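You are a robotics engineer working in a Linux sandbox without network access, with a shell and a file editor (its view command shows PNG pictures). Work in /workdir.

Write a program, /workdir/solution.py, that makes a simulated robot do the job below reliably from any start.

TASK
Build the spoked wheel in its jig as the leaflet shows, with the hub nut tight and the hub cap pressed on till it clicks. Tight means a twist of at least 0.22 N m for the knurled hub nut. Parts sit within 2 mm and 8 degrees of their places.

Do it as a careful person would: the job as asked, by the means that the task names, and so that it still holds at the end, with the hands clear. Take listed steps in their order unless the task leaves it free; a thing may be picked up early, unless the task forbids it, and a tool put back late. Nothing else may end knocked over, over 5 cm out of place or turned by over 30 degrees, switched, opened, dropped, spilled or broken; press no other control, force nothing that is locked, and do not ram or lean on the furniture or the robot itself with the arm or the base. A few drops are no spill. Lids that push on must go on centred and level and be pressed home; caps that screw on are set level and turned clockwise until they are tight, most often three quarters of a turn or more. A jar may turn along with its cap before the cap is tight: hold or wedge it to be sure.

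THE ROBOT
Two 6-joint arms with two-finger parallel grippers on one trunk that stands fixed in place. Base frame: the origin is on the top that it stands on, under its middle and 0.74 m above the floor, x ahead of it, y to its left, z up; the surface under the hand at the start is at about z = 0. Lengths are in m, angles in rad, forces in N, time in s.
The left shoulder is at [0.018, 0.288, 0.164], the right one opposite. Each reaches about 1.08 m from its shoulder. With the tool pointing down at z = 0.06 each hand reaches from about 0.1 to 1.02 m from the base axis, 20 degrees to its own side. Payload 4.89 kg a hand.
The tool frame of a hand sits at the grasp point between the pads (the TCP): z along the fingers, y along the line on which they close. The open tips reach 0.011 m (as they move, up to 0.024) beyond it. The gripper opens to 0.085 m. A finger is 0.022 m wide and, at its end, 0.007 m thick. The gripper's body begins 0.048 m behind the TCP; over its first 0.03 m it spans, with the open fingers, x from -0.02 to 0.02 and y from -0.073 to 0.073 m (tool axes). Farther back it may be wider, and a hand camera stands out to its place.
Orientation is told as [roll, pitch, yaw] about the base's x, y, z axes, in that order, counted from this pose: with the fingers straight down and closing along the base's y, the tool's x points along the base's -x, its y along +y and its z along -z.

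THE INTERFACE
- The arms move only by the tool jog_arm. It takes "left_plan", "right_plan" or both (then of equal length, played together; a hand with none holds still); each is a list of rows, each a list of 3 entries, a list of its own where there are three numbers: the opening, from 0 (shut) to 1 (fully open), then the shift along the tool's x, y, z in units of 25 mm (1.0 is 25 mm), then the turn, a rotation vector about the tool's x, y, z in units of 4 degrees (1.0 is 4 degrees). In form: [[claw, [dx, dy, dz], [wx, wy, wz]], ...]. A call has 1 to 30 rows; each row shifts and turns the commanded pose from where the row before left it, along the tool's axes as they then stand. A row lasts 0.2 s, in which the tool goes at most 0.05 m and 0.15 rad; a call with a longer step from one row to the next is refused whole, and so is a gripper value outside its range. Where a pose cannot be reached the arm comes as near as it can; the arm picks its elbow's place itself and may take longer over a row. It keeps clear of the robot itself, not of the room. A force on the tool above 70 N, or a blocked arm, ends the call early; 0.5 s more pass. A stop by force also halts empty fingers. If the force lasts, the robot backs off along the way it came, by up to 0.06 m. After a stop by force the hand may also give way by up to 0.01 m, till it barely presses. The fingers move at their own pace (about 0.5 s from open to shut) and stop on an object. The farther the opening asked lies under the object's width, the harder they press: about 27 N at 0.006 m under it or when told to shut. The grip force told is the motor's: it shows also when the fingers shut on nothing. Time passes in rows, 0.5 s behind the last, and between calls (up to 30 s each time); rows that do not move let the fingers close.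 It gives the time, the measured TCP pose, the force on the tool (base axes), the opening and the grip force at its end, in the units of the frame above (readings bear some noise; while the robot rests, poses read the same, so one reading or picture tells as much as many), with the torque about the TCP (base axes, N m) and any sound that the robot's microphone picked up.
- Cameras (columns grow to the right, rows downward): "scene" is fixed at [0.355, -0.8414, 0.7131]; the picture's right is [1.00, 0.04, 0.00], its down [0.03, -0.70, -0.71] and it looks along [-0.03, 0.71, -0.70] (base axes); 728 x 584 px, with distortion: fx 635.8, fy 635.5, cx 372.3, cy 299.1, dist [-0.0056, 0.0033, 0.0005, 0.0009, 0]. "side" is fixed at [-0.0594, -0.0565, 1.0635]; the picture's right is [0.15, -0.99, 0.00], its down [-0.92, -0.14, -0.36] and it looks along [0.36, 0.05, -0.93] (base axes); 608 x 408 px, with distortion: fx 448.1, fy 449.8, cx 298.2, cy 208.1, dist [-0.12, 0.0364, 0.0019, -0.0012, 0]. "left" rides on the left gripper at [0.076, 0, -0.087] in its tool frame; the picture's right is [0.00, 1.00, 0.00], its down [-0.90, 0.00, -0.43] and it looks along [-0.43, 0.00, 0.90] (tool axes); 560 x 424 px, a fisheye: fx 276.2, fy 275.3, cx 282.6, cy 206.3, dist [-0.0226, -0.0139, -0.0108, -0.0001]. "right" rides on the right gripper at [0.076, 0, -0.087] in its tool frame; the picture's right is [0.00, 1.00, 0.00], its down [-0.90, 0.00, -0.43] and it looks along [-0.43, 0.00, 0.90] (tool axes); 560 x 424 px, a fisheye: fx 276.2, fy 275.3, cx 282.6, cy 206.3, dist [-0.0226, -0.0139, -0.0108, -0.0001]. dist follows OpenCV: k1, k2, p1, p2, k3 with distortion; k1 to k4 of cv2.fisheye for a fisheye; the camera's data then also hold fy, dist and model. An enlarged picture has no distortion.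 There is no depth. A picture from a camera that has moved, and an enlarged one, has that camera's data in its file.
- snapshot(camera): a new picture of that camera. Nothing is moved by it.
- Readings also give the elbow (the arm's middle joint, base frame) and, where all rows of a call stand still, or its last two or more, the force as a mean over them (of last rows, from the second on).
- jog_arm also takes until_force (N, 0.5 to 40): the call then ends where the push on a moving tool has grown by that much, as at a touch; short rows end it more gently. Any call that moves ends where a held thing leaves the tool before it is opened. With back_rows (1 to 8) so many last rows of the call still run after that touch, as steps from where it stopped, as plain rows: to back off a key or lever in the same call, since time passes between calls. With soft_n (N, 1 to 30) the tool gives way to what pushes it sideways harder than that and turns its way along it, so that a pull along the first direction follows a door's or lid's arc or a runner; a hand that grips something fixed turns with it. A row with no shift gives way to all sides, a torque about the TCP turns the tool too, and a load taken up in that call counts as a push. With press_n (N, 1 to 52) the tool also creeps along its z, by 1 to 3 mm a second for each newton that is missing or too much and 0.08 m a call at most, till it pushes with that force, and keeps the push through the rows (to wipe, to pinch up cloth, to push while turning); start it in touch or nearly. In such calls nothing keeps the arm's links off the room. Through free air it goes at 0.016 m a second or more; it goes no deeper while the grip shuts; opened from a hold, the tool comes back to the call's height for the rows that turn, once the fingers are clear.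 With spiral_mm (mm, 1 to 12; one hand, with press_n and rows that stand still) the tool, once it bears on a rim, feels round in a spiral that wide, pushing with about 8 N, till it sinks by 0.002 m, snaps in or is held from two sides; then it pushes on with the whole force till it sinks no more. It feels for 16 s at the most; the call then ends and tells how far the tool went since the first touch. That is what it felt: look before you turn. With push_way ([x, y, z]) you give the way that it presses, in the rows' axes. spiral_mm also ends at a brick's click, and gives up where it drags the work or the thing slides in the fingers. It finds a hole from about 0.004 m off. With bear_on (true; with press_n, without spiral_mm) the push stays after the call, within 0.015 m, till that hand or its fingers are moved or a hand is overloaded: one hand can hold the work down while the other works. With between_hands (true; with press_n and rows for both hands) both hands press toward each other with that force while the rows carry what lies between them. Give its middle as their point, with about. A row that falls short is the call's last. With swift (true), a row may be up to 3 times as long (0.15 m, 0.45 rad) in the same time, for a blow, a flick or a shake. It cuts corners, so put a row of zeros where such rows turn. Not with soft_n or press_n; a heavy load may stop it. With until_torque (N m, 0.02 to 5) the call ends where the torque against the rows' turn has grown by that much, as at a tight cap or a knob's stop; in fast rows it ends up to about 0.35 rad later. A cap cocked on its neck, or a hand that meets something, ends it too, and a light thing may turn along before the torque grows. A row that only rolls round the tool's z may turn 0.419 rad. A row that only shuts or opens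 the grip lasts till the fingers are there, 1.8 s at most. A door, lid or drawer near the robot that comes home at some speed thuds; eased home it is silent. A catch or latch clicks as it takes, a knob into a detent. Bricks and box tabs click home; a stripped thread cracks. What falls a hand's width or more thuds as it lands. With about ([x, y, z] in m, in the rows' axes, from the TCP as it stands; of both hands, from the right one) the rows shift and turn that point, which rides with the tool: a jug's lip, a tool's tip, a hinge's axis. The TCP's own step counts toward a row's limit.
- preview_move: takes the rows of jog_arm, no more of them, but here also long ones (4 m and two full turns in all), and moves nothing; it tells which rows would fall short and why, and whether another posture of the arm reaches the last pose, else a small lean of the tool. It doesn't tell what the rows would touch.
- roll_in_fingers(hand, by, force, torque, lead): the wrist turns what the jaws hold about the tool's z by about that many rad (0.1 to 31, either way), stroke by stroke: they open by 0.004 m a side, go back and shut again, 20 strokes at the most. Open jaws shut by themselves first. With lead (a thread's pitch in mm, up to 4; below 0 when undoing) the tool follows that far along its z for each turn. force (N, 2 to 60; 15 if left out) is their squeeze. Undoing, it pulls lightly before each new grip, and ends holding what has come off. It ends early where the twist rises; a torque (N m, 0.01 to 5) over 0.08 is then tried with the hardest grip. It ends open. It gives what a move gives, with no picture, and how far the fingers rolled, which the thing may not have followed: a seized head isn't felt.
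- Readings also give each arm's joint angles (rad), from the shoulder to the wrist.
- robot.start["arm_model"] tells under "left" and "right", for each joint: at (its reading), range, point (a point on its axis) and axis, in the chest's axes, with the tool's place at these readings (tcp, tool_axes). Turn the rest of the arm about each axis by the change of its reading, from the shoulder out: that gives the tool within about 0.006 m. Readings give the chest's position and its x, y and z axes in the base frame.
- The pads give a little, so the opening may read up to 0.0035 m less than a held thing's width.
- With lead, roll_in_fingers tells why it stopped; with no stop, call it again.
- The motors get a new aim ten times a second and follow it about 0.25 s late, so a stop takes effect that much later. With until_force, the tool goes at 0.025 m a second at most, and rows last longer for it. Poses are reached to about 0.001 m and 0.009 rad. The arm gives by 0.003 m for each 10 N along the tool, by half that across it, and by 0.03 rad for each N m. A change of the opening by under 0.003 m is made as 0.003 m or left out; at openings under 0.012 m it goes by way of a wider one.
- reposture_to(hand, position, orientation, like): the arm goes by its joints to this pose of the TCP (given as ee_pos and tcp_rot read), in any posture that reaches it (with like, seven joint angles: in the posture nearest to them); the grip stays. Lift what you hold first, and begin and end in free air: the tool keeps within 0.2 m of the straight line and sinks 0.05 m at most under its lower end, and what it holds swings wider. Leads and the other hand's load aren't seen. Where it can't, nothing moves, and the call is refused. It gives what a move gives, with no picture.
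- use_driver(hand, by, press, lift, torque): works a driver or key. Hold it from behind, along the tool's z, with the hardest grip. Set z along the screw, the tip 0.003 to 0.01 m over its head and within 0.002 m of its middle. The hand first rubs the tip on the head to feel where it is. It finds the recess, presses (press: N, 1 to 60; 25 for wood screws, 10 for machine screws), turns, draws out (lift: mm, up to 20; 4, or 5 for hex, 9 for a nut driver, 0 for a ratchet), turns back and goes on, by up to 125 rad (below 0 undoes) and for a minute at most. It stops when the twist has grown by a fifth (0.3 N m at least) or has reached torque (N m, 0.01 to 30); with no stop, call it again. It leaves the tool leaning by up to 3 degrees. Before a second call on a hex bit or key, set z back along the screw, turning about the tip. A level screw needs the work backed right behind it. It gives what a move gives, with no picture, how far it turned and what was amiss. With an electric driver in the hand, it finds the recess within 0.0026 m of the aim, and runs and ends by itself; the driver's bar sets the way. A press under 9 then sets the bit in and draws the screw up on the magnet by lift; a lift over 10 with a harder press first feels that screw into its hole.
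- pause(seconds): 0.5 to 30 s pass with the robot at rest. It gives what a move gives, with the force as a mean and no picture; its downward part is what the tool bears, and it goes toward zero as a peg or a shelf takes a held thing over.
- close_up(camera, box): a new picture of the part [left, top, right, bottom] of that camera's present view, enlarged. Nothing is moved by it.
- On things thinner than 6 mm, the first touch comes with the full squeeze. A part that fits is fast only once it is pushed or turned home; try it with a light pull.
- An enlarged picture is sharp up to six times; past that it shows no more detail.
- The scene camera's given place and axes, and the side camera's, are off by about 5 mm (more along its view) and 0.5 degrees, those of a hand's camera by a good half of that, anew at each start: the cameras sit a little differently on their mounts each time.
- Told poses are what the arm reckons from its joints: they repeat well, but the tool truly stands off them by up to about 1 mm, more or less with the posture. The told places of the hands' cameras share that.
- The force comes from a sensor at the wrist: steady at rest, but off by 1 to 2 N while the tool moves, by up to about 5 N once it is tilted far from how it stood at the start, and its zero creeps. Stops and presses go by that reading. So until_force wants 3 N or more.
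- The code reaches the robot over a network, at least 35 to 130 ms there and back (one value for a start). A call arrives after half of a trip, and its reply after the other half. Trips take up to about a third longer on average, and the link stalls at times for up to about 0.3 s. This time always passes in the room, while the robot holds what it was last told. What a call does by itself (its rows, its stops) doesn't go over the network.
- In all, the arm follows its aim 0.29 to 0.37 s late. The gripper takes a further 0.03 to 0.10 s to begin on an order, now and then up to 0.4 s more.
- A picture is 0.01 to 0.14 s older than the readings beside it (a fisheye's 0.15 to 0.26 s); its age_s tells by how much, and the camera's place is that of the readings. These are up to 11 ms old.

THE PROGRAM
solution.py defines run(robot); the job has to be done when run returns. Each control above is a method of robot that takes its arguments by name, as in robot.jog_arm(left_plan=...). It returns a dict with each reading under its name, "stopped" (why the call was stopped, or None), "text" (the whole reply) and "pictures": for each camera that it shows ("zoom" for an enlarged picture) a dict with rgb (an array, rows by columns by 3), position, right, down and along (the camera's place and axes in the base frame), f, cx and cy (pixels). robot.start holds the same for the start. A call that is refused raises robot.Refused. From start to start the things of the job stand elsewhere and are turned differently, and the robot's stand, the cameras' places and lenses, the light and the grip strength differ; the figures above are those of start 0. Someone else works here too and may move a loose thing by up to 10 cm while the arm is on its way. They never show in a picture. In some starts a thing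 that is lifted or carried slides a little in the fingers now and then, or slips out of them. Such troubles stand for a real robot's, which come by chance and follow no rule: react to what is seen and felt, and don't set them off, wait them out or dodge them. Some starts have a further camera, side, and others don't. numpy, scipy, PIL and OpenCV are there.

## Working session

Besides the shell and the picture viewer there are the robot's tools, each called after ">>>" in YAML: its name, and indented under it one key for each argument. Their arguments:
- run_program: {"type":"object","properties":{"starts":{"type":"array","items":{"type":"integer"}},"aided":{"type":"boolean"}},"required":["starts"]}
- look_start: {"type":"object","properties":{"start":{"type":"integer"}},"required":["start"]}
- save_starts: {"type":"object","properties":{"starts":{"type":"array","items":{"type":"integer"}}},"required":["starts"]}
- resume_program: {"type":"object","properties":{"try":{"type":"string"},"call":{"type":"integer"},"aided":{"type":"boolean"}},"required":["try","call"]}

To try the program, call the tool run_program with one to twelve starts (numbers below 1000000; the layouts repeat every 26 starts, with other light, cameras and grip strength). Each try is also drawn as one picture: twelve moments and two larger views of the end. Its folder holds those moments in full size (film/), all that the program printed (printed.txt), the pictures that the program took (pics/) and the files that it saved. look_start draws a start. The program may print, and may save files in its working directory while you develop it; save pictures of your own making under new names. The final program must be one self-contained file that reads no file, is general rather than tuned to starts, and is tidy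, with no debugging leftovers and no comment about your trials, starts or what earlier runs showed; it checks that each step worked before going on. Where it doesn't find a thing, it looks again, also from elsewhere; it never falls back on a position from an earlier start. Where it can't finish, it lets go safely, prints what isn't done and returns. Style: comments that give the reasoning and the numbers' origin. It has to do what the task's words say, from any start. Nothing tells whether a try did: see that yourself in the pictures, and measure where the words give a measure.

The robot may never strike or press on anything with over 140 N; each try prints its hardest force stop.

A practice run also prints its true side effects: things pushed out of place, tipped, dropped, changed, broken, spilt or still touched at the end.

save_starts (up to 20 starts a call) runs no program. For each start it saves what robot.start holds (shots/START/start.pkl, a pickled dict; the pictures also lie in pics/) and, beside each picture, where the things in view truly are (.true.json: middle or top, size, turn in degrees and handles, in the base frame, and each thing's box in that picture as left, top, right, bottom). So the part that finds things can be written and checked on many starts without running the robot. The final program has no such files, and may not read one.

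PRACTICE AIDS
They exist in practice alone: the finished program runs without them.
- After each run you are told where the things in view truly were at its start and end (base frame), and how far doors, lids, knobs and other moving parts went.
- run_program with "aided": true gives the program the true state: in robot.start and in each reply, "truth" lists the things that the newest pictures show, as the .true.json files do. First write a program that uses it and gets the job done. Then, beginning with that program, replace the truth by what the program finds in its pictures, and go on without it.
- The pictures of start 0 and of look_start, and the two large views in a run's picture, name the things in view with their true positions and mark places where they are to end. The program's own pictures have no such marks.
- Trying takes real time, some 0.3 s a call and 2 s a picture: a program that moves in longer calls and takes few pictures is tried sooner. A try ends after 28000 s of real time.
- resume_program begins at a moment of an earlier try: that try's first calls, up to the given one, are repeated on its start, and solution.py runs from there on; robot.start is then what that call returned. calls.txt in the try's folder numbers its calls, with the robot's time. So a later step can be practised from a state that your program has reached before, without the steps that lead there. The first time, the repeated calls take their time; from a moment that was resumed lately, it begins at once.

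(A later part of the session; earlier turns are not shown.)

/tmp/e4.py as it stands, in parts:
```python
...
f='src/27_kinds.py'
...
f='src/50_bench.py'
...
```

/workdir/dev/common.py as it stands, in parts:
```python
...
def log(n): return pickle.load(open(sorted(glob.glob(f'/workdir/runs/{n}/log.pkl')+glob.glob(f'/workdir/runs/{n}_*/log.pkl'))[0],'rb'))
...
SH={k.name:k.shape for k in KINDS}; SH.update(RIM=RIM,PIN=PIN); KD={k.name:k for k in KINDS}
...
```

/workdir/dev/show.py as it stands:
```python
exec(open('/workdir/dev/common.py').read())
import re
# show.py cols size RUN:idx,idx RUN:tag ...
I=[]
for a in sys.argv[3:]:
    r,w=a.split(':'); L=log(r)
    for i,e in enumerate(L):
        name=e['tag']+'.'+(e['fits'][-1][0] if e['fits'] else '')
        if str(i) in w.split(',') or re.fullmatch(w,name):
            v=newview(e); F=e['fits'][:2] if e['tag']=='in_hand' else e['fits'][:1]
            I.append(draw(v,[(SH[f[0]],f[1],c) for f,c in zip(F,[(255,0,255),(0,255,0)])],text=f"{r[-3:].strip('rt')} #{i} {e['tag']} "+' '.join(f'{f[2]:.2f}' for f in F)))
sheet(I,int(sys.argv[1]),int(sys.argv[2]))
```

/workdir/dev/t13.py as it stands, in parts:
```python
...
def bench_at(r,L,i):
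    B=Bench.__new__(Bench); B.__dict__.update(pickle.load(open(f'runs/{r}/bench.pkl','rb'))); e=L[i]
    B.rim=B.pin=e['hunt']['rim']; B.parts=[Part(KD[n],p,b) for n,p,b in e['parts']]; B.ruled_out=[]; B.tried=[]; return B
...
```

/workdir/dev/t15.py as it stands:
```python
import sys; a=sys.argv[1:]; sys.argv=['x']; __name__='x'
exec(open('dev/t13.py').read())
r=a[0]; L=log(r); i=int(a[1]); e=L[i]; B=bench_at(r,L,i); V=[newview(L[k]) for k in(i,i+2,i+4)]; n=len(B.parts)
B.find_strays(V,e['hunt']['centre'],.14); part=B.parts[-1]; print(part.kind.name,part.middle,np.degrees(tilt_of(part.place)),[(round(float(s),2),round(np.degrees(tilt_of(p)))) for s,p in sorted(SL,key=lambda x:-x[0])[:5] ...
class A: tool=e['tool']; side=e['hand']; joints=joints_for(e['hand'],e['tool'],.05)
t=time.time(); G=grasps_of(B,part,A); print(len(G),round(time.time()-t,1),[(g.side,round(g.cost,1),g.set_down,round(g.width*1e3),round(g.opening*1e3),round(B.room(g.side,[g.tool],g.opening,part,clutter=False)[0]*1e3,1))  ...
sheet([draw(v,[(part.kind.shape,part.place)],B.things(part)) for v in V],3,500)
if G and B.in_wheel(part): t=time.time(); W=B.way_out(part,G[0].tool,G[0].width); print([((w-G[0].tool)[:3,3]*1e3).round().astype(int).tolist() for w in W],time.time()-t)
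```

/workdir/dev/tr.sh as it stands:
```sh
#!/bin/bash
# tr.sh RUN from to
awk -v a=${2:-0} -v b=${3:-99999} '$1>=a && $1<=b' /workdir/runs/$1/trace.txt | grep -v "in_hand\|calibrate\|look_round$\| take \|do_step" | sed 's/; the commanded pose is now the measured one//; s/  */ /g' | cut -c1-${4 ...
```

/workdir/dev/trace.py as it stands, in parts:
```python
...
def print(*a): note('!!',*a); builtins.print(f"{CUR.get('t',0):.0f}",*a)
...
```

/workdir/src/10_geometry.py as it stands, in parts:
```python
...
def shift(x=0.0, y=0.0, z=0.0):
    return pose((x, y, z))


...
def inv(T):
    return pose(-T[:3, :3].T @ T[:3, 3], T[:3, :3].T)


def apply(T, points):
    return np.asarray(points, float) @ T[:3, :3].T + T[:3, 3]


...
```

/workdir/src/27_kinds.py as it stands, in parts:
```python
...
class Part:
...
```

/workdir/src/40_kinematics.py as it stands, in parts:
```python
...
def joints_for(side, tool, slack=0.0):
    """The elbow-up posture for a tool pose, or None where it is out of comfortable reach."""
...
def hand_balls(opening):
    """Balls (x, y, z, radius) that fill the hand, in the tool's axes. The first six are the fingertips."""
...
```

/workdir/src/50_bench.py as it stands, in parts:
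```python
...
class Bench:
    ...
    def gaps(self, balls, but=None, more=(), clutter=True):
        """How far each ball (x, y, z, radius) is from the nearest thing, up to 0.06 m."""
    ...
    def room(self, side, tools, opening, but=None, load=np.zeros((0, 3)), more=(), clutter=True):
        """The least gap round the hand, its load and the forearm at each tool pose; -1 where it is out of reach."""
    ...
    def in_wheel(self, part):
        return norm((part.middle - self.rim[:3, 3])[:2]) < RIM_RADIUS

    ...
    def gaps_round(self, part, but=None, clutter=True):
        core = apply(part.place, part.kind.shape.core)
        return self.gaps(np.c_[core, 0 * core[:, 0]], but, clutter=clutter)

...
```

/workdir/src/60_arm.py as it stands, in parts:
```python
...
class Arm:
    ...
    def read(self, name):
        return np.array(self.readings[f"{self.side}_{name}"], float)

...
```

>>> run_program:
  starts: [15,16,18,19,20,25]
  aided: true

```text
start 15: the program ran to its end; ended at 153 s after 68 calls; force stops 0; side effects: wh hub is still touched; picture: runs/026_start15/film.png
truly, at the start (base frame, m): wheel hub middle [0.39, 0.417, 0.031], turned 153.0 degrees; slotted hub ring middle [0.347, 0.165, 0.008], turned 26.0 degrees; hub cover middle [0.498, -0.319, 0.005], turned -170.0 degrees; steel spoke middle [0.179, 0.329, 0.022], turned 10.0 degrees; steel spoke middle [0.187, 0.291, 0.022], turned 10.0 degrees; steel spoke middle [0.195, 0.252, 0.022], turned 12.0 degrees; steel spoke middle [0.202, 0.214, 0.022], turned 13.0 degrees; steel spoke middle [0.21, 0.176, 0.022], turned 12.0 degrees; steel spoke middle [0.181, -0.221, 0.022], turned 17.0 degrees; steel spoke middle [0.191, -0.259, 0.022], turned 15.0 degrees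; steel spoke middle [0.202, -0.296, 0.022], turned 14.0 degrees; steel spoke middle [0.212, -0.334, 0.022], turned 15.0 degrees; steel spoke middle [0.223, -0.371, 0.022], turned 17.0 degrees; flanged axle bush middle [0.218, -0.474, 0.018], turned -54.0 degrees; knurled hub nut middle [0.305, -0.454, 0.006], turned -41.0 degrees; domed hub cap middle [0.348, -0.213, 0.012], turned -95.0 degrees
truly, at the end (base frame, m): wheel hub middle [0.341, 0.483, 0.128], turned 151.0 degrees; slotted hub ring middle [0.347, 0.165, 0.008], turned 26.0 degrees; hub cover middle [0.498, -0.319, 0.005], turned -170.0 degrees; steel spoke middle [0.179, 0.329, 0.022], turned 10.0 degrees; steel spoke middle [0.187, 0.291, 0.022], turned 10.0 degrees; steel spoke middle [0.195, 0.252, 0.022], turned 12.0 degrees; steel spoke middle [0.202, 0.214, 0.022], turned 13.0 degrees; steel spoke middle [0.21, 0.176, 0.022], turned 12.0 degrees; steel spoke middle [0.181, -0.221, 0.022], turned 17.0 degrees; steel spoke middle [0.191, -0.259, 0.022], turned 15.0 degrees; steel spoke middle [0.202, -0.296, 0.022], turned 14.0 degrees; steel spoke middle [0.212, -0.334, 0.022], turned 15.0 degrees; steel spoke middle [0.223, -0.371, 0.022], turned 17.0 degrees; flanged axle bush middle [0.218, -0.474, 0.018], turned -54.0 degrees; knurled hub nut middle [0.305, -0.454, 0.006], turned -41.0 degrees; domed hub cap middle [0.348, -0.213, 0.012], turned -95.0 degrees
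91 hub: the hub was not between the fingers as they closed
153 hub: the right hand has no way to where it is needed
153 hub: there is no free place for the hub
153 hub: there is no free place for the hub
153 hub: there is no free place for the hub
153 hub: there is no free place for the hub
153 Not done: hub, lower spoke 1, lower spoke 2, lower spoke 3, lower spoke 4, lower spoke 5, ring, upper spoke 1, upper spoke 2, upper spoke 3, upper spoke 4, upper spoke 5, cover, nut, bush, cap
153 END left 16 cpu 1575 refusals 0

start 16: the program ran to its end; ended at 475 s after 248 calls; force stops 0; side effects: none; picture: runs/026_start16/film.png
truly, at the start (base frame, m): wheel hub middle [0.329, 0.398, 0.031], turned 93.0 degrees; slotted hub ring middle [0.368, 0.196, 0.008], turned -64.0 degrees; hub cover middle [0.359, -0.233, 0.005], turned 59.0 degrees; steel spoke middle [0.255, 0.289, 0.022], turned -12.0 degrees; steel spoke middle [0.248, 0.251, 0.022], turned -12.0 degrees; steel spoke middle [0.241, 0.212, 0.022], turned -10.0 degrees; steel spoke middle [0.233, 0.174, 0.022], turned -9.0 degrees; steel spoke middle [0.226, 0.136, 0.022], turned -11.0 degrees; steel spoke middle [0.2, -0.215, 0.022], turned 12.0 degrees; steel spoke middle [0.208, -0.254, 0.022], turned 10.0 degrees; steel spoke middle [0.215, -0.292, 0.022], turned 9.0 degrees; steel spoke middle [0.222, -0.331, 0.022], turned 10.0 degrees; steel spoke middle [0.229, -0.369, 0.022], turned 12.0 degrees; flanged axle bush middle [0.584, -0.268, 0.018], turned -111.0 degrees; knurled hub nut middle [0.322, -0.391, 0.006], turned 168.0 degrees; domed hub cap middle [0.457, -0.268, 0.012], turned -156.0 degrees
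truly, at the end (base frame, m): wheel hub middle [0.306, -0.035, 0.046], turned 54.0 degrees; slotted hub ring middle [0.368, 0.196, 0.008], turned -64.0 degrees; hub cover middle [0.359, -0.233, 0.005], turned 59.0 degrees; steel spoke middle [0.365, -0.035, 0.029], turned 0.0 degrees; steel spoke middle [0.323, 0.022, 0.029], turned 72.0 degrees; steel spoke middle [0.257, 0.0, 0.029], turned 144.0 degrees; steel spoke middle [0.342, -0.018, 0.032], turned -129.0 degrees; steel spoke middle [0.226, 0.136, 0.022], turned -11.0 degrees; steel spoke middle [0.2, -0.215, 0.022], turned 12.0 degrees; steel spoke middle [0.208, -0.254, 0.022], turned 10.0 degrees; steel spoke middle [0.215, -0.292, 0.022], turned 9.0 degrees; steel spoke middle [0.222, -0.331, 0.022], turned 10.0 degrees; steel spoke middle [0.229, -0.369, 0.022], turned 12.0 degrees; flanged axle bush middle [0.584, -0.268, 0.018], turned -111.0 degrees; knurled hub nut middle [0.322, -0.391, 0.006], turned 168.0 degrees; domed hub cap middle [0.457, -0.268, 0.012], turned -156.0 degrees
236 lower spoke 4: the spoke DROPPED at [334. -14. 127.]
270 lower spoke 4: the spoke seems to lie where no hand can get at it
475 too many hunts
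475 END left 12 cpu 302 refusals 0

start 18: the program ran to its end; ended at 308 s after 121 calls; force stops 0; side effects: none; picture: runs/026_start18/film.png
truly, at the start (base frame, m): wheel hub middle [0.293, 0.419, 0.031], turned -93.0 degrees; slotted hub ring middle [0.392, 0.154, 0.008], turned 81.0 degrees; hub cover middle [0.356, -0.2, 0.005], turned -117.0 degrees; steel spoke middle [0.213, 0.309, 0.022], turned 4.0 degrees; steel spoke middle [0.216, 0.271, 0.022], turned 4.0 degrees; steel spoke middle [0.22, 0.232, 0.022], turned 6.0 degrees; steel spoke middle [0.223, 0.193, 0.022], turned 7.0 degrees; steel spoke middle [0.227, 0.154, 0.022], turned 5.0 degrees; steel spoke middle [0.17, -0.205, 0.022], turned 23.0 degrees; steel spoke middle [0.184, -0.241, 0.022], turned 21.0 degrees; steel spoke middle [0.199, -0.278, 0.022], turned 20.0 degrees; steel spoke middle [0.213, -0.314, 0.022], turned 21.0 degrees; steel spoke middle [0.227, -0.35, 0.022], turned 23.0 degrees; flanged axle bush middle [0.314, -0.276, 0.018], turned -19.0 degrees; knurled hub nut middle [0.435, -0.313, 0.006], turned -75.0 degrees; domed hub cap middle [0.564, -0.385, 0.012], turned -64.0 degrees
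truly, at the end (base frame, m): wheel hub middle [0.289, 0.158, 0.021], turned 48.0 degrees; slotted hub ring middle [0.392, 0.154, 0.008], turned 81.0 degrees; hub cover middle [0.356, -0.2, 0.005], turned -117.0 degrees; steel spoke middle [0.213, 0.309, 0.022], turned 4.0 degrees; steel spoke middle [0.216, 0.27, 0.022], turned 4.0 degrees; steel spoke middle [0.22, 0.232, 0.022], turned 6.0 degrees; steel spoke middle [0.223, 0.193, 0.022], turned 6.0 degrees; steel spoke middle [0.218, 0.153, 0.022], turned 4.0 degrees; steel spoke middle [0.17, -0.205, 0.022], turned 23.0 degrees; steel spoke middle [0.184, -0.241, 0.022], turned 21.0 degrees; steel spoke middle [0.199, -0.278, 0.022], turned 20.0 degrees; steel spoke middle [0.213, -0.314, 0.022], turned 21.0 degrees; steel spoke middle [0.227, -0.35, 0.022], turned 23.0 degrees; flanged axle bush middle [0.314, -0.276, 0.018], turned -19.0 degrees; knurled hub nut middle [0.435, -0.313, 0.006], turned -75.0 degrees; domed hub cap middle [0.564, -0.385, 0.012], turned -64.0 degrees
98 hub: the hub DROPPED at [358. 286. 126.]
108 hub: the hub seems to lie where no hand can get at it
149 hub: the hub seems to lie where no hand can get at it
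190 hub: the hub seems to lie where no hand can get at it
232 hub: the hub seems to lie where no hand can get at it
272 hub: the hub seems to lie where no hand can get at it
308 Not done: hub, lower spoke 1, lower spoke 2, lower spoke 3, lower spoke 4, lower spoke 5, ring, upper spoke 1, upper spoke 2, upper spoke 3, upper spoke 4, upper spoke 5, cover, nut, bush, cap
308 END left 16 cpu 231 refusals 0

start 19: the program ran to its end; ended at 476 s after 262 calls; force stops 0; side effects: none; picture: runs/026_start19/film.png
truly, at the start (base frame, m): wheel hub middle [0.539, 0.353, 0.031], turned -26.0 degrees; slotted hub ring middle [0.315, 0.151, 0.008], turned 149.0 degrees; hub cover middle [0.381, -0.212, 0.005], turned 132.0 degrees; steel spoke middle [0.21, 0.313, 0.022], turned -5.0 degrees; steel spoke middle [0.208, 0.274, 0.022], turned -5.0 degrees; steel spoke middle [0.206, 0.235, 0.022], turned -3.0 degrees; steel spoke middle [0.203, 0.196, 0.022], turned -2.0 degrees; steel spoke middle [0.201, 0.157, 0.022], turned -3.0 degrees; steel spoke middle [0.254, -0.193, 0.022], turned 5.0 degrees; steel spoke middle [0.257, -0.232, 0.022], turned 3.0 degrees; steel spoke middle [0.259, -0.271, 0.022], turned 2.0 degrees; steel spoke middle [0.261, -0.31, 0.022], turned 3.0 degrees; steel spoke middle [0.264, -0.349, 0.022], turned 5.0 degrees; flanged axle bush middle [0.488, -0.276, 0.018], turned -162.0 degrees; knurled hub nut middle [0.454, -0.332, 0.006], turned 97.0 degrees; domed hub cap middle [0.124, -0.197, 0.012], turned -20.0 degrees
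truly, at the end (base frame, m): wheel hub middle [0.306, -0.035, 0.046], turned -90.0 degrees; slotted hub ring middle [0.315, 0.151, 0.008], turned 149.0 degrees; hub cover middle [0.381, -0.212, 0.005], turned 132.0 degrees; steel spoke middle [0.257, -0.07, 0.029], turned -144.0 degrees; steel spoke middle [0.208, 0.274, 0.022], turned -5.0 degrees; steel spoke middle [0.206, 0.235, 0.022], turned -3.0 degrees; steel spoke middle [0.255, -0.048, 0.032], turned -74.0 degrees; steel spoke middle [0.258, 0.0, 0.029], turned 144.0 degrees; steel spoke middle [0.325, 0.022, 0.029], turned 72.0 degrees; steel spoke middle [0.366, -0.035, 0.029], turned 0.0 degrees; steel spoke middle [0.259, -0.271, 0.022], turned 2.0 degrees; steel spoke middle [0.261, -0.31, 0.022], turned 3.0 degrees; steel spoke middle [0.264, -0.349, 0.022], turned 5.0 degrees; flanged axle bush middle [0.488, -0.276, 0.018], turned -162.0 degrees; knurled hub nut middle [0.454, -0.332, 0.006], turned 97.0 degrees; domed hub cap middle [0.124, -0.197, 0.012], turned -20.0 degrees
258 lower spoke 5: the spoke DROPPED at [317. -68. 126.]
426 lower spoke 5: the spoke seems to lie where no hand can get at it
476 too many hunts
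476 END left 11 cpu 206 refusals 0

start 20: the program ran to its end; ended at 2238 s after 805 calls; force stops 0; side effects: none; picture: runs/026_start20/film.png
truly, at the start (base frame, m): wheel hub middle [0.426, 0.155, 0.031], turned -169.0 degrees; slotted hub ring middle [0.175, 0.304, 0.008], turned 29.0 degrees; hub cover middle [0.43, -0.27, 0.005], turned -180.0 degrees; steel spoke middle [0.295, 0.354, 0.022], turned -9.0 degrees; steel spoke middle [0.289, 0.316, 0.022], turned -9.0 degrees; steel spoke middle [0.284, 0.277, 0.022], turned -8.0 degrees; steel spoke middle [0.278, 0.239, 0.022], turned -7.0 degrees; steel spoke middle [0.273, 0.2, 0.022], turned -8.0 degrees; steel spoke middle [0.24, -0.193, 0.022], turned 4.0 degrees; steel spoke middle [0.242, -0.232, 0.022], turned 3.0 degrees; steel spoke middle [0.244, -0.271, 0.022], turned 2.0 degrees; steel spoke middle [0.246, -0.31, 0.022], turned 3.0 degrees; steel spoke middle [0.248, -0.349, 0.022], turned 4.0 degrees; flanged axle bush middle [0.536, -0.246, 0.018], turned -179.0 degrees; knurled hub nut middle [0.28, -0.414, 0.006], turned -43.0 degrees; domed hub cap middle [0.457, -0.41, 0.012], turned 77.0 degrees
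truly, at the end (base frame, m): wheel hub middle [0.306, -0.035, 0.046], turned -165.0 degrees; slotted hub ring middle [0.306, -0.034, 0.04], turned 16.0 degrees; hub cover middle [0.306, -0.034, 0.053], turned 141.0 degrees; steel spoke middle [0.325, 0.024, 0.029], turned 74.0 degrees; steel spoke middle [0.257, -0.07, 0.029], turned -143.0 degrees; steel spoke middle [0.287, 0.023, 0.046], turned 110.0 degrees; steel spoke middle [0.325, -0.092, 0.029], turned -70.0 degrees; steel spoke middle [0.355, 0.001, 0.046], turned 38.0 degrees; steel spoke middle [0.257, 0.001, 0.029], turned 145.0 degrees; steel spoke middle [0.367, -0.034, 0.029], turned 2.0 degrees; steel spoke middle [0.264, 0.016, 0.032], turned -81.0 degrees; steel spoke middle [0.245, -0.034, 0.046], turned -178.0 degrees; steel spoke middle [0.355, -0.069, 0.046], turned -35.0 degrees; flanged axle bush middle [0.536, -0.246, 0.018], turned -179.0 degrees; knurled hub nut middle [0.306, -0.034, 0.063], turned 38.0 degrees; domed hub cap middle [0.457, -0.41, 0.012], turned 77.0 degrees
93 hub: the hub DROPPED at [289.  -3. 120.]
179 lower spoke 1: the spoke DROPPED at [340. -34. 127.]
451 upper spoke 1: the spoke DROPPED at [330.  44. 127.]
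490 upper spoke 1: the spoke was not between the fingers as they closed
725 cover: the cover DROPPED at [368. -79. 128.]
825 nut: the nut DROPPED at [327. -62. 125.]
1169 nut: the nut doesn't get tight
1426 nut: the nut doesn't get tight
1682 nut: the nut doesn't get tight
1966 nut: the nut doesn't get tight
2237 nut: the nut doesn't get tight
2238 Not done: nut, bush, cap
2238 END left 3 cpu 228 refusals 0

start 25: the program ran to its end; ended at 967 s after 514 calls; force stops 0; side effects: none; picture: runs/026_start25/film.png
truly, at the start (base frame, m): wheel hub middle [0.553, 0.238, 0.031], turned 60.0 degrees; slotted hub ring middle [0.346, 0.25, 0.008], turned 32.0 degrees; hub cover middle [0.449, -0.238, 0.005], turned 148.0 degrees; steel spoke middle [0.21, 0.331, 0.022], turned -13.0 degrees; steel spoke middle [0.202, 0.293, 0.022], turned -13.0 degrees; steel spoke middle [0.194, 0.255, 0.022], turned -11.0 degrees; steel spoke middle [0.186, 0.216, 0.022], turned -10.0 degrees; steel spoke middle [0.178, 0.178, 0.022], turned -12.0 degrees; steel spoke middle [0.231, -0.213, 0.022], turned -8.0 degrees; steel spoke middle [0.225, -0.251, 0.022], turned -10.0 degrees; steel spoke middle [0.219, -0.29, 0.022], turned -11.0 degrees; steel spoke middle [0.212, -0.328, 0.022], turned -10.0 degrees; steel spoke middle [0.206, -0.367, 0.022], turned -8.0 degrees; flanged axle bush middle [0.358, -0.443, 0.018], turned -66.0 degrees; knurled hub nut middle [0.458, -0.421, 0.006], turned 17.0 degrees; domed hub cap middle [0.606, -0.343, 0.012], turned -84.0 degrees
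truly, at the end (base frame, m): wheel hub middle [0.306, -0.034, 0.046], turned 52.0 degrees; slotted hub ring middle [0.306, -0.034, 0.04], turned 15.0 degrees; hub cover middle [0.306, -0.034, 0.052], turned 145.0 degrees; steel spoke middle [0.257, -0.069, 0.029], turned -143.0 degrees; steel spoke middle [0.356, 0.0, 0.046], turned 36.0 degrees; steel spoke middle [0.324, -0.093, 0.029], turned -72.0 degrees; steel spoke middle [0.325, 0.023, 0.029], turned 72.0 degrees; steel spoke middle [0.258, 0.001, 0.029], turned 144.0 degrees; steel spoke middle [0.367, -0.035, 0.029], turned 0.0 degrees; steel spoke middle [0.288, 0.023, 0.046], turned 108.0 degrees; steel spoke middle [0.246, -0.034, 0.046], turned -179.0 degrees; steel spoke middle [0.355, -0.071, 0.046], turned -35.0 degrees; steel spoke middle [0.286, -0.092, 0.046], turned -107.0 degrees; flanged axle bush middle [0.306, -0.034, 0.067], turned -45.0 degrees; knurled hub nut middle [0.306, -0.034, 0.062], turned -7.0 degrees; domed hub cap middle [0.306, -0.034, 0.081], turned -39.0 degrees
94 hub: the hub DROPPED at [462. 134. 126.]
269 lower spoke 4: the spoke is not where it was seen
967 The wheel is built, the nut is tight and the cap has clicked.
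967 END left 0 cpu 133 refusals 0
```

```bash
cd /workdir; dev/tr.sh 026_start15 91 160; echo; dev/tr.sh 026_start16 236 480 | grep -v "parts\|look_round"; echo; dev/tr.sh 026_start19 258 480 | grep -v "parts\|look_round"; echo; dev/tr.sh 026_start18 98 110;  echo; dev/tr.sh 026_start20 451 720 | grep -v "look_at_wheel\|touch F" | cut -c1-170
```

```text
 102.5 strays #11 [389.4 416.9 20. ] gone [] new ['hub [337.8 496.6 30.7] yaw 26 tilt 0'] [0.82, 0.82, 0.36, 0.3] 28s
 102.5 check_spokes
 143.2 #16 look_at hub [338.3 497.2 -0. ] yaw 25.3 tilt 0.0 sup 0.94 
 149.7 touch False [-0.8 -0.1 0.3] F [-1.8 -1. 0.4]
 153.4 took right [338.3 497.3 57.9] yaw 100.3 tilt 14.3 None cost 0.7 op 0.0255 19.7
 153.4 !! hub: the right hand has no way to where it is needed
 153.4 set_down
 153.4 !! hub: there is no free place for the hub
 153.4 set_down
 153.4 !! hub: there is no free place for the hub
 153.4 set_down
 153.4 !! hub: there is no free place for the hub
 153.4 set_down
 153.4 !! hub: there is no free place for the hub
 153.4 set_down
 153.4 !! Not done: hub, lower spoke 1, lower spoke 2, lower spoke 3, lower spoke 4, lower spoke 5, ring, upper spoke 1, upper spoke 2, upper spoke 3, upper spoke 4, upper spoke 5, cover, nut, bush, cap
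 153.4 !! END left 16 cpu 1575 refusals 0

 236.0 !! lower spoke 4: the spoke DROPPED at [334. -14. 127.]
 246.0 strays #35 [334. -13.8 20. ] gone [] new [] [0.18, 0.17, 0.05, 0.05] 11s
 246.0 check_spokes
 269.7 #40 look_at_wheel RIM [305.4 -34.9 0. ] yaw 0.5 tilt 0.0 sup 0.85 
 269.7 #41 look_at_wheel hub [305.8 -34.5 14.5] yaw 0.5 tilt 0.0 sup 0.78 
 269.7 #42 check_spokes spoke [401.3 -34.8 26.5] yaw -0.4 tilt 0.0 sup 0.91 
 269.7 #42 check_spokes spoke [333.8 56.8 26.5] yaw 72.4 tilt 0.0 sup 0.97 
 269.7 #42 check_spokes spoke [227.1 20.4 26.5] yaw 144.9 tilt 0.0 sup 0.97 
 269.7 !! lower spoke 4: the spoke seems to lie where no hand can get at it
 284.8 strays #44 [ 203.2 -229.6 20. ] gone [] new [] [0.26, 0.16, 0.13, 0.09] 30s
 331.1 strays #50 [ 105.4 -234.9 20. ] gone [] new [] [0.19, 0.09, 0.08, -0.08] 28s
 372.9 strays #56 [ 305.4 -234.9 20. ] gone [] new [] [0.19, 0.14, 0.14, 0.12] 13s
 404.3 strays #62 [105.4 -34.9 20. ] gone [] new [] [0.18, 0.08, 0.0, 0.0] 22s
 443.9 strays #68 [305.4 -34.9 20. ] gone [] new [] [0.24, 0.17, 0.13, 0.1] 10s
 475.2 strays #74 [ 105.4 -434.9 20. ] gone [] new [] [0.19, -0.01, -0.03, -0.03] 79s
 475.2 !! too many hunts
 475.2 !! END left 12 cpu 302 refusals 0

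 268.2 strays #36 [317. -68.2 20. ] gone [] new [] [0.25, 0.24, 0.23, 0.22] 17s
 303.1 strays #42 [306.7 -35.3 20. ] gone [] new [] [0.3, 0.29, 0.28, 0.26] 13s
 334.8 strays #48 [ 306.7 -235.3 20. ] gone [] new [] [0.35, 0.13, 0.1, 0.1] 12s
 364.0 strays #54 [506.7 -35.3 20. ] gone [] new [] [0.26, 0.18, 0.05, 0.05] 9s
 393.2 strays #60 [106.7 -35.3 20. ] gone [] new [] [0.26, 0.24, 0.16, 0.01] 23s
 393.2 check_spokes
 426.3 #65 look_at_wheel RIM [306.7 -35.6 0. ] yaw -0.2 tilt 0.0 sup 0.87 
 426.3 #66 look_at_wheel hub [307. -35.7 14.5] yaw -0.1 tilt 0.0 sup 0.83 
 426.3 #67 check_spokes spoke [402.6 -36.4 26.5] yaw -0.2 tilt 0.0 sup 0.91 
 426.3 #67 check_spokes spoke [336.8 55.6 26.5] yaw 72.1 tilt 0.0 sup 0.94 
 426.3 #67 check_spokes spoke [229.8 21.6 26.5] yaw 143.2 tilt 0.0 sup 0.99 
 426.3 #67 check_spokes spoke [228.5 -91.9 26.5] yaw -144.4 tilt 0.0 sup 0.93 
 426.3 !! lower spoke 5: the spoke seems to lie where no hand can get at it
 443.5 strays #69 [ 258.7 -288. 20. ] gone [] new [] [0.19, 0.01, -0.01, -0.02] 11s
 476.2 strays #75 [ 306.7 -235.6 20. ] gone [] new [] [0.24, 0.16, 0.15, 0.11] 11s
 476.2 !! too many hunts
 476.2 !! END left 11 cpu 206 refusals 0

 98.0 * jog_arm 44 {} | None | thud [358.5 286.3 152.3] [0.3, -0.2, -0.9] [0.04, 0.06, 0.0] 0.0405
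 98.0 !! hub: the hub DROPPED at [358. 286. 126.]
 98.0 look_round 
 108.4 strays #11 [358.5 286.4 20. ] gone [] new [] [0.21, 0.2, 0.15, 0.1] 22s
 108.4 parts 16 hub[290 157 21]
 108.4 check_spokes
 108.4 !! hub: the hub seems to lie where no hand can get at it
 108.4 look_round 

 460.9 strays #64 [329.8 43.9 20. ] gone [] new ['spoke [326.4 36.6 32.8] yaw 6 tilt 3'] [0.91, 0.61, 0.56, 0.39] 13s
 460.9 check_spokes
 477.1 #69 look_at spoke [363. 40.7 30.5] yaw 5.7 tilt 3.4 sup 0.96 
 477.1 #69 look_at spoke [363.1 40.7 30.1] yaw 5.7 tilt 3.5 sup 0.98 
 489.7 !! upper spoke 1: the spoke was not between the fingers as they closed
 489.7 look_round 
 499.9 strays #71 [327.3 37. 20. ] gone [] new ['spoke [324.7 41.3 32.4] yaw -3 tilt 2'] [0.96, 0.95, 0.57, 0.44] 12s
 499.9 check_spokes
 514.9 #76 look_at spoke [361.2 39.9 29.9] yaw -2.7 tilt 2.5 sup 1.00 
 514.9 #76 look_at spoke [361.3 39.9 29.3] yaw -2.7 tilt 2.7 sup 1.00 
 528.1 took right [311.9 41.3 52.9] yaw -2.1 tilt 15.8 None cost 6.2 op 0.01 21.5
 530.5 inhand [ 0.1 0.2 -0.3] [ 0. -0. -0.1]
 535.9 touch True [ 0.6 -0.4 3.3] F [1.8 0.4 0.7]
 535.9 seated [382.7 22.2 43.2] yaw 37.4 tilt 0.4 short 0.0
 540.1 #80 check_seat spoke [382.1 21.9 43.2] yaw 37.2 tilt 0.0 sup 0.94 
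 545.3 #81 look_at spoke [319.2 272.7 20. ] yaw -7.6 tilt 0.0 sup 0.93 
 552.5 took right [283.5 277.4 40.3] yaw -7.6 tilt 0.0 None cost -0.4 op 0.01 18.5
 557.9 inhand [-0.2 0.1 -0.3] [ 0. -0. -0.]
 562.1 touch True [ 0.2 -0.2 3.7] F [ 0.6 -1. 0.8]
 562.1 seated [274.5 55.7 44. ] yaw 109.0 tilt 0.2 short 0.8
 566.3 #85 check_seat spoke [274.3 55.8 43.2] yaw 109.0 tilt 0.0 sup 0.93 
 572.8 #86 look_at spoke [ 282.6 -307.3 20. ] yaw 2.7 tilt 0.0 sup 0.93 
 580.4 took right [ 246.7 -309. 42.4] yaw 2.7 tilt 14.3 None cost 0.9 op 0.01 18.2
 589.7 inhand [-0.1 0.2 0.6] [ 0. -0. 0.2]
 595.1 touch True [-0.5 -0.1 2.3] F [ 0.2 -1. 1.2]
 595.1 seated [208.4 -36.3 42.5] yaw -179.8 tilt 0.1 short -0.7
 599.3 #90 check_seat spoke [208.9 -36.5 43.2] yaw -179.6 tilt 0.0 sup 0.84 
 610.2 #91 look_at spoke [ 280.4 -269.4 20. ] yaw 1.7 tilt 0.0 sup 0.98 
 618.9 took right [ 244.4 -270.4 42.4] yaw 1.7 tilt 14.3 None cost 0.7 op 0.01 17.6
 624.3 inhand [-0.2 0.3 0.3] [0. 0. 0.2]
 632.8 touch True [-0.3 -0.3 2.9] F [ 0.7 -0.4 1.6]
 632.8 seated [ 275.9 -127.2 42.9] yaw -107.8 tilt 0.4 short -0.3
 637.0 #95 check_seat spoke [ 276.2 -127.3 43.2] yaw -107.8 tilt 0.0 sup 0.90 
 678.5 mount [-0.6 1.2 -3.9] [-3.3 -0.1 0.1]
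 683.1 #100 look_at spoke [ 284.4 -345.1 20. ] yaw 4.5 tilt 0.0 sup 0.98 
 690.4 took left [ 248.5 -347.9 40.3] yaw 4.5 tilt 0.0 None cost -0.2 op 0.01 18.7
 693.6 inhand [-0.1 0.2 -0.8] [0. 0. 0.1]
 701.3 touch True [ 0.1 -0.2 4.5] F [ 0.7 -0.4 0.1]
 701.3 seated [383.9 -90.6 44.6] yaw -35.1 tilt 0.2 short 1.4
 705.5 #104 check_seat spoke [384.8 -90.3 43.2] yaw -34.9 tilt 0.0 sup 0.96 
 705.5 check_spokes
 707.3 #107 check_spokes spoke [382.3 22.2 43.2] yaw 37.5 tilt 0.0 sup 0.93 
 707.3 #107 check_spokes spoke [274.6 56.2 43.2] yaw 108.9 tilt 0.0 sup 0.96 
 707.3 #107 check_spokes spoke [209.2 -36.3 43.2] yaw -179.6 tilt 0.0 sup 0.98 
 707.3 #107 check_spokes spoke [ 276.7 -126.4 43.2] yaw -107.8 tilt 0.0 sup 0.92 
 707.3 #107 check_spokes spoke [384. -90. 43.2] yaw -34.9 tilt 0.0 sup 0.98 
 712.7 #108 look_at cover [ 430.5 -269.6 -0. ] yaw -0.0 tilt 0.0 sup 0.77 
```

```bash
cd /workdir; dev/tr.sh 026_start20 724 1170 | grep -v "look_at_wheel\|touch F" | cut -c1-190 | head -40; dev/tr.sh 026_start16 236 480 | grep "parts 16"; python3 dev/show.py 4 390 026_start16:35 026_start19:36 026_start18:11 026_start20:110
```

```text
 724.6 !! cover: the cover DROPPED at [368. -79. 128.]
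 724.6 look_round 
 735.5 strays #110 [368. -78.9 20. ] gone [] new ['cover [367. -84.7 57.7] yaw -121 tilt 10'] [0.71, 0.7, 0.7, 0.51] 9s
 735.5 check_spokes
 748.6 #117 check_spokes spoke [382.1 22. 43.2] yaw 37.4 tilt 0.0 sup 1.00 
 748.6 #117 check_spokes spoke [274.7 56.2 43.2] yaw 109.0 tilt 0.0 sup 0.95 
 748.6 #117 check_spokes spoke [209.4 -36.1 43.2] yaw -179.7 tilt 0.0 sup 0.96 
 748.6 #117 check_spokes spoke [ 276.8 -126.7 43.2] yaw -107.7 tilt 0.0 sup 0.97 
 748.6 #117 check_spokes spoke [383.8 -89.6 43.2] yaw -34.8 tilt 0.0 sup 0.78 
 753.4 #118 look_at cover [368.4 -85.4 53.3] yaw -125.5 tilt 9.9 sup 0.84 
 753.4 #118 look_at cover [368.4 -85.4 53.3] yaw -125.6 tilt 10.1 sup 0.82 
 769.3 took left [365.5 -83. 74.2] yaw -35.5 tilt 10.1 None cost 0.1 op 0.0559 26.6
 769.3 set_down
 775.2 touch True [ 0.4 -0.4 14.8] F [-0.3 -0.1 0.1]
 778.3 check_spokes
 781.3 #121 check_spokes spoke [382.5 21.7 43.2] yaw 37.1 tilt 0.0 sup 0.93 
 781.3 #121 check_spokes spoke [274.8 55.8 43.2] yaw 108.9 tilt 0.0 sup 1.00 
 781.3 #121 check_spokes spoke [209.6 -36.6 43.2] yaw -179.5 tilt 0.0 sup 0.94 
 781.3 #121 check_spokes spoke [ 276.9 -127. 43.2] yaw -107.5 tilt 0.0 sup 0.94 
 781.3 #121 check_spokes spoke [383.8 -89.9 43.2] yaw -34.9 tilt 0.0 sup 1.00 
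 785.8 #122 look_at cover [ 120.5 -249.4 -0. ] yaw -150.2 tilt 0.0 sup 0.79 
 794.9 took left [ 120.5 -249.4 21.3] yaw -75.2 tilt 0.0 None cost -0.2 op 0.0559 26.5
 797.9 inhand [-0.4 0.5 -0.2] [ 0. 0. -0.]
 803.1 touch True [-0.1 -0.6 3.9] F [ 0.1 0.5 -0.1]
 803.1 seated [306.3 -36. 48.4] yaw -134.1 tilt 0.0 short 0.9
 807.5 #125 check_seat cover [306.3 -36. 47.5] yaw -134.2 tilt 0.0 sup 0.89 
 807.5 check_spokes
 811.9 #126 look_at nut [ 281. -414.7 -0. ] yaw -0.0 tilt 0.0 sup 0.82 
 821.2 took left [ 281. -414.7 24.7] yaw -75.0 tilt 0.0 None cost -0.2 op 0.0413 26.5
 825.4 !! nut: the nut DROPPED at [327. -62. 125.]
 825.4 look_round 
 836.4 strays #128 [327. -62.1 20. ] gone [] new ['nut [312.6 -97.3 31.3] yaw -158 tilt 38'] [0.88, 0.88, 0.88, 0.52] 7s
 836.4 check_spokes
 847.5 #133 look_at nut [316.1 -96.9 27. ] yaw -157.6 tilt 37.8 sup 0.75 
 847.5 #133 look_at nut [316. -96.9 27.1] yaw -157.7 tilt 37.1 sup 0.78 
 861.7 took left [ 301.7 -101.1 46.8] yaw -122.6 tilt 37.1 None cost 1.7 op 0.0413 25.6
 864.1 inhand [-0.5 0.4 -0.7] [ 0.1 -27.7 0.2]
 869.9 touch True [-0.1 -0.3 8.2] F [ 1.3 1. -0.9]
 872.5 touch True [ 0. -0.1 6.5] F [ 0.6 1.2 -0.5]
 875.1 touch True [0.1 0.2 6. ] F [ 0.9 1.8 -0.1]
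 246.0 parts 16 spoke[ 203 -230 2]
```

View /workdir/view/s.jpg

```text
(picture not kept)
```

```bash
cd /workdir; dev/tr.sh 026_start20 875 1200 330 | grep -v "look_at_wheel\|touch F" | head -30;  python3 dev/show.py 4 390 026_start20:128,133,136,137; dev/tr.sh 026_start25 700 900 330 | grep "roll_in"
```

```text
 875.1 touch True [0.1 0.2 6. ] F [ 0.9 1.8 -0.1]
 877.9 touch True [ 0.4 -0.1 6.2] F [0.9 1.2 0.4]
 881.0 touch True [ 0.3 -0.4 1.1] F [1.2 1.1 1.1]
 881.0 seated [305.9 -35.5 59.4] yaw -134.3 tilt 0.2 short -1.9
 885.4 #136 check_seat nut [305.6 -36.2 61.3] yaw -134.2 tilt 0.0 sup 0.51 
 885.4 tighten_nut nut [305.6 -36.2 61.3] yaw -134.2 tilt 0.0
 908.2 steady_rim 
 917.2 touch True [ 0.3 -0.8 6.2] F [ 0.2 -3.4 3. ]
 919.1 * jog_arm 582 {'press_n': 15, 'bear_on': True} | None | None [ 306.6 -156.6 79.5] [-0.9, -9.1, 12.8] [-0.2, -0.09, 0.03] 0.0
 970.4 * roll_in_fingers 590 {'hand': 'left', 'by': 12, 'lead': 1.5, 'torque': 0.35} | the grip shut on nothing | None 5.061 [307.7 -36. 92.4] [-0.3, 0.5, -0.2] [-0.03, -0.03, 0.02] 0.0216
1039.3 * roll_in_fingers 591 {'hand': 'left', 'by': 12, 'lead': 1.5, 'torque': 0.35} | None | None 12.008 [305.7 -34.4 92. ] [0.0, -0.1, -0.2] [0.02, 0.01, 0.0] 0.0348
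1092.1 * roll_in_fingers 592 {'hand': 'left', 'by': 12, 'lead': 1.5, 'torque': 0.35} | None | None 12.008 [305.8 -34.2 91.9] [-0.3, -0.2, -0.4] [0.03, -0.02, -0.02] 0.0343
1148.1 * roll_in_fingers 593 {'hand': 'left', 'by': 12, 'lead': 1.5, 'torque': 0.35} | None | None 12.008 [305.8 -34.3 92.3] [0.2, -0.6, -0.2] [0.08, 0.04, 0.0] 0.0335
1168.8 !! nut: the nut doesn't get tight
1168.8 check_spokes
1174.6 #137 look_at nut [306. -33.6 61.3] yaw -134.2 tilt 0.0 sup 0.63 
1174.6 #137 look_at nut [305.9 -33.6 61.2] yaw -134.2 tilt 0.3 sup 0.62 
1190.6 took left [306. -33.4 85.9] yaw -44.2 tilt 0.3 None cost -0.1 op 0.0416 26.6
1192.2 inhand [-0.7 0.5 2.9] [-0. 0. 0.]
1199.9 seated [306.4 -35.6 58.3] yaw -134.1 tilt 0.4 short -3.0
 792.1 * roll_in_fingers 439 {'hand': 'left', 'by': 12, 'lead': 1.5, 'torque': 0.35} | None | None 12.008 [306.4 -34.1 84.6] [0.2, 0.5, 0.8] [-0.07, 0.01, 0.02] 0.0617
 831.7 * roll_in_fingers 440 {'hand': 'left', 'by': 12, 'lead': 1.5, 'torque': 0.35} | the twist at the wrist rose to the torque asked for | None 7.034 [306.1 -34.3 83.9] [0.3, 0.5, 0.9] [-0.09, 0.05, 0.03] 0.0617
```

View /workdir/view/s.jpg

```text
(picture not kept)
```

```bash
cd /workdir && cat >> dev/t15.py <<'E'
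if G and B.in_wheel(part):
    for w in [G[0].tool]+W: 
        q=Part(part.kind,w@inv(G[0].tool)@part.place); f=hand_balls(G[0].width)[:18]
        print(round(B.gaps_round(q,part,False).min()*1e3,1),round(B.gaps(np.c_[apply(w,f[:,:3]),f[:,3]],part,clutter=False).min()*1e3,1),end=' | ')
E
python3 dev/t15.py 026_start20 128 | sed 's/np.float64//g'; python3 - <<'E'
exec(open('/workdir/dev/common.py').read())
L=log('026_start20')
for i in (128,133,134): print(i,[(n,(apply(p,SH[n].middle)*1e3).round().astype(int).tolist(),b) for n,p,b in L[i]['parts'] if n=='spoke' and p[2,3]>.04]); print('   ',[(t['centre'],t['tilt']) for t in L[i]['truth'] if 'spoke' in t['name'] and t['centre'][2]>.03])
E
grep -n "" runs/026_start20/calls.txt | awk -F'[ :]+' '{print}' | grep -E " (84[6-9]|85[0-9]|86[0-4])\.[0-9]" | cut -c1-200
```

```text
nut [ 0.313 -0.097  0.031] 37.82093169179493 [(0.88, 38), (0.88, 38), (0.88, 38), (0.52, 39), (0.33, 93)]
9 0.1 [('right', (2.0), None, 42, 58, (0.6)), ('left', (2.1), None, 42, 58, (0.6)), ('left', (2.3), None, 42, 58, (0.6)), ('right', (2.5), None, 42, 58, (2.4))]
[[-3, 3, 0], [-6, 6, 3], [-6, 9, 6], [-6, 9, 9], [-6, 9, 12], [-6, 9, 15], [-6, 9, 18], [-6, 9, 21], [-6, 9, 24], [-6, 9, 27], [-6, 9, 30], [-6, 9, 33], [-6, 9, 36], [-6, 9, 39], [-6, 9, 42]] 3.1760623455047607
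3.1 -2.6 | 3.1 0.0 | 5.5 2.7 | 2.9 0.9 | 1.3 -0.9 | -0.5 -1.6 | -1.3 -1.7 | -1.8 -4.7 | -2.0 -3.6 | -1.7 -3.4 | -1.1 -2.9 | 0.4 -1.6 | 3.4 1.4 | 6.4 4.4 | 9.4 7.4 | 12.4 10.2 | 128 [('spoke', [287, -93, 45], True), ('spoke', [245, -36, 45], True), ('spoke', [355, -70, 45], True), ('spoke', [286, 22, 45], True), ('spoke', [353, 0, 45], True)]
    [([0.287, 0.022, 0.046], 0), ([0.354, 0.0, 0.046], 0), ([0.287, -0.092, 0.046], 0), ([0.246, -0.036, 0.046], 0), ([0.354, -0.07, 0.046], 0)]
133 [('spoke', [287, -93, 45], True), ('spoke', [245, -36, 45], True), ('spoke', [355, -70, 45], True), ('spoke', [286, 22, 45], True), ('spoke', [353, 0, 45], True)]
    [([0.287, 0.022, 0.046], 0), ([0.354, 0.0, 0.046], 0), ([0.287, -0.092, 0.046], 0), ([0.246, -0.036, 0.046], 0), ([0.354, -0.07, 0.046], 0)]
134 [('spoke', [287, -93, 45], True), ('spoke', [245, -36, 45], True), ('spoke', [355, -70, 45], True), ('spoke', [286, 22, 45], True), ('spoke', [353, 0, 45], True)]
    [([0.258, -0.073, 0.034], 6), ([0.286, 0.023, 0.046], 0), ([0.326, -0.093, 0.034], 6), ([0.354, 0.001, 0.046], 0), ([0.262, -0.005, 0.042], 17), ([0.245, -0.036, 0.046], 1), ([0.355, -0.07, 0.046], 0)]
543:543 847.5 s jog_arm
544:544 847.6 s close_up
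545:545 848.2 s preview_move
546:546 849.5 s jog_arm
547:547 851.5 s jog_arm
548:548 853.6 s jog_arm
549:549 860.1 s jog_arm
550:550 861.7 s jog_arm
551:551 861.8 s preview_move
552:552 864.1 s jog_arm
553:553 864.1 s close_up
554:554 864.5 s close_up
```

```bash
cd /workdir && grep -h roll_in runs/02*/trace.txt | cut -d'|' -f2 | sort | uniq -c; grep -h "seated" runs/02[145]*/trace.txt | grep -E " (59|6[0-4])\.[0-9 ]\]" | sed 's/.*short//' | tr '\n' ' '; cat > /tmp/q.py <<'E'
import sys; a=sys.argv[1:]; sys.argv=['x']; __name__='x'
exec(open('dev/t13.py').read())
r='026_start15'; L=log(r); B=bench_at(r,L,11); T=L[16]['tool']@shift(z=.1); U=shift(z=.04)@T@shift(z=-.06)
print(U[:3,3],joints_for('right',T),joints_for('right',U),joints_for('right',U,.02),joints_for('right',U,.04))
print(B.room('right',[T,U],.04))
E
python3 /tmp/q.py; grep -c . runs/026_start15/calls.txt; tail -4 runs/026_start15/calls.txt
```

```text
     33  None 
      1  it turns too hard, or the strokes slip, at about 0.29 N m 
      1  it turns too hard, or the strokes slip, at about 0.30 N m 
      3  the grip shut on nothing 
     20  the twist at the wrist rose to the torque asked for 
 0.2  0.0  0.5  0.5  0.0  0.2  0.2  0.5  0.6  0.7  0.6  0.1  0.2  0.6  0.6  0.1  0.5 [0.341 0.482 0.156] [ 1.098  1.269  0.346  1.815  1.42  -0.653] None [ 1.087  1.198  0.239  1.636  1.418 -0.663] [ 1.087  1.198  0.239  1.636  1.418 -0.663]
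[0.046 0.048]
68
65 146.3 s jog_arm
66 149.7 s jog_arm
67 151.9 s jog_arm
68 153.4 s jog_arm
```

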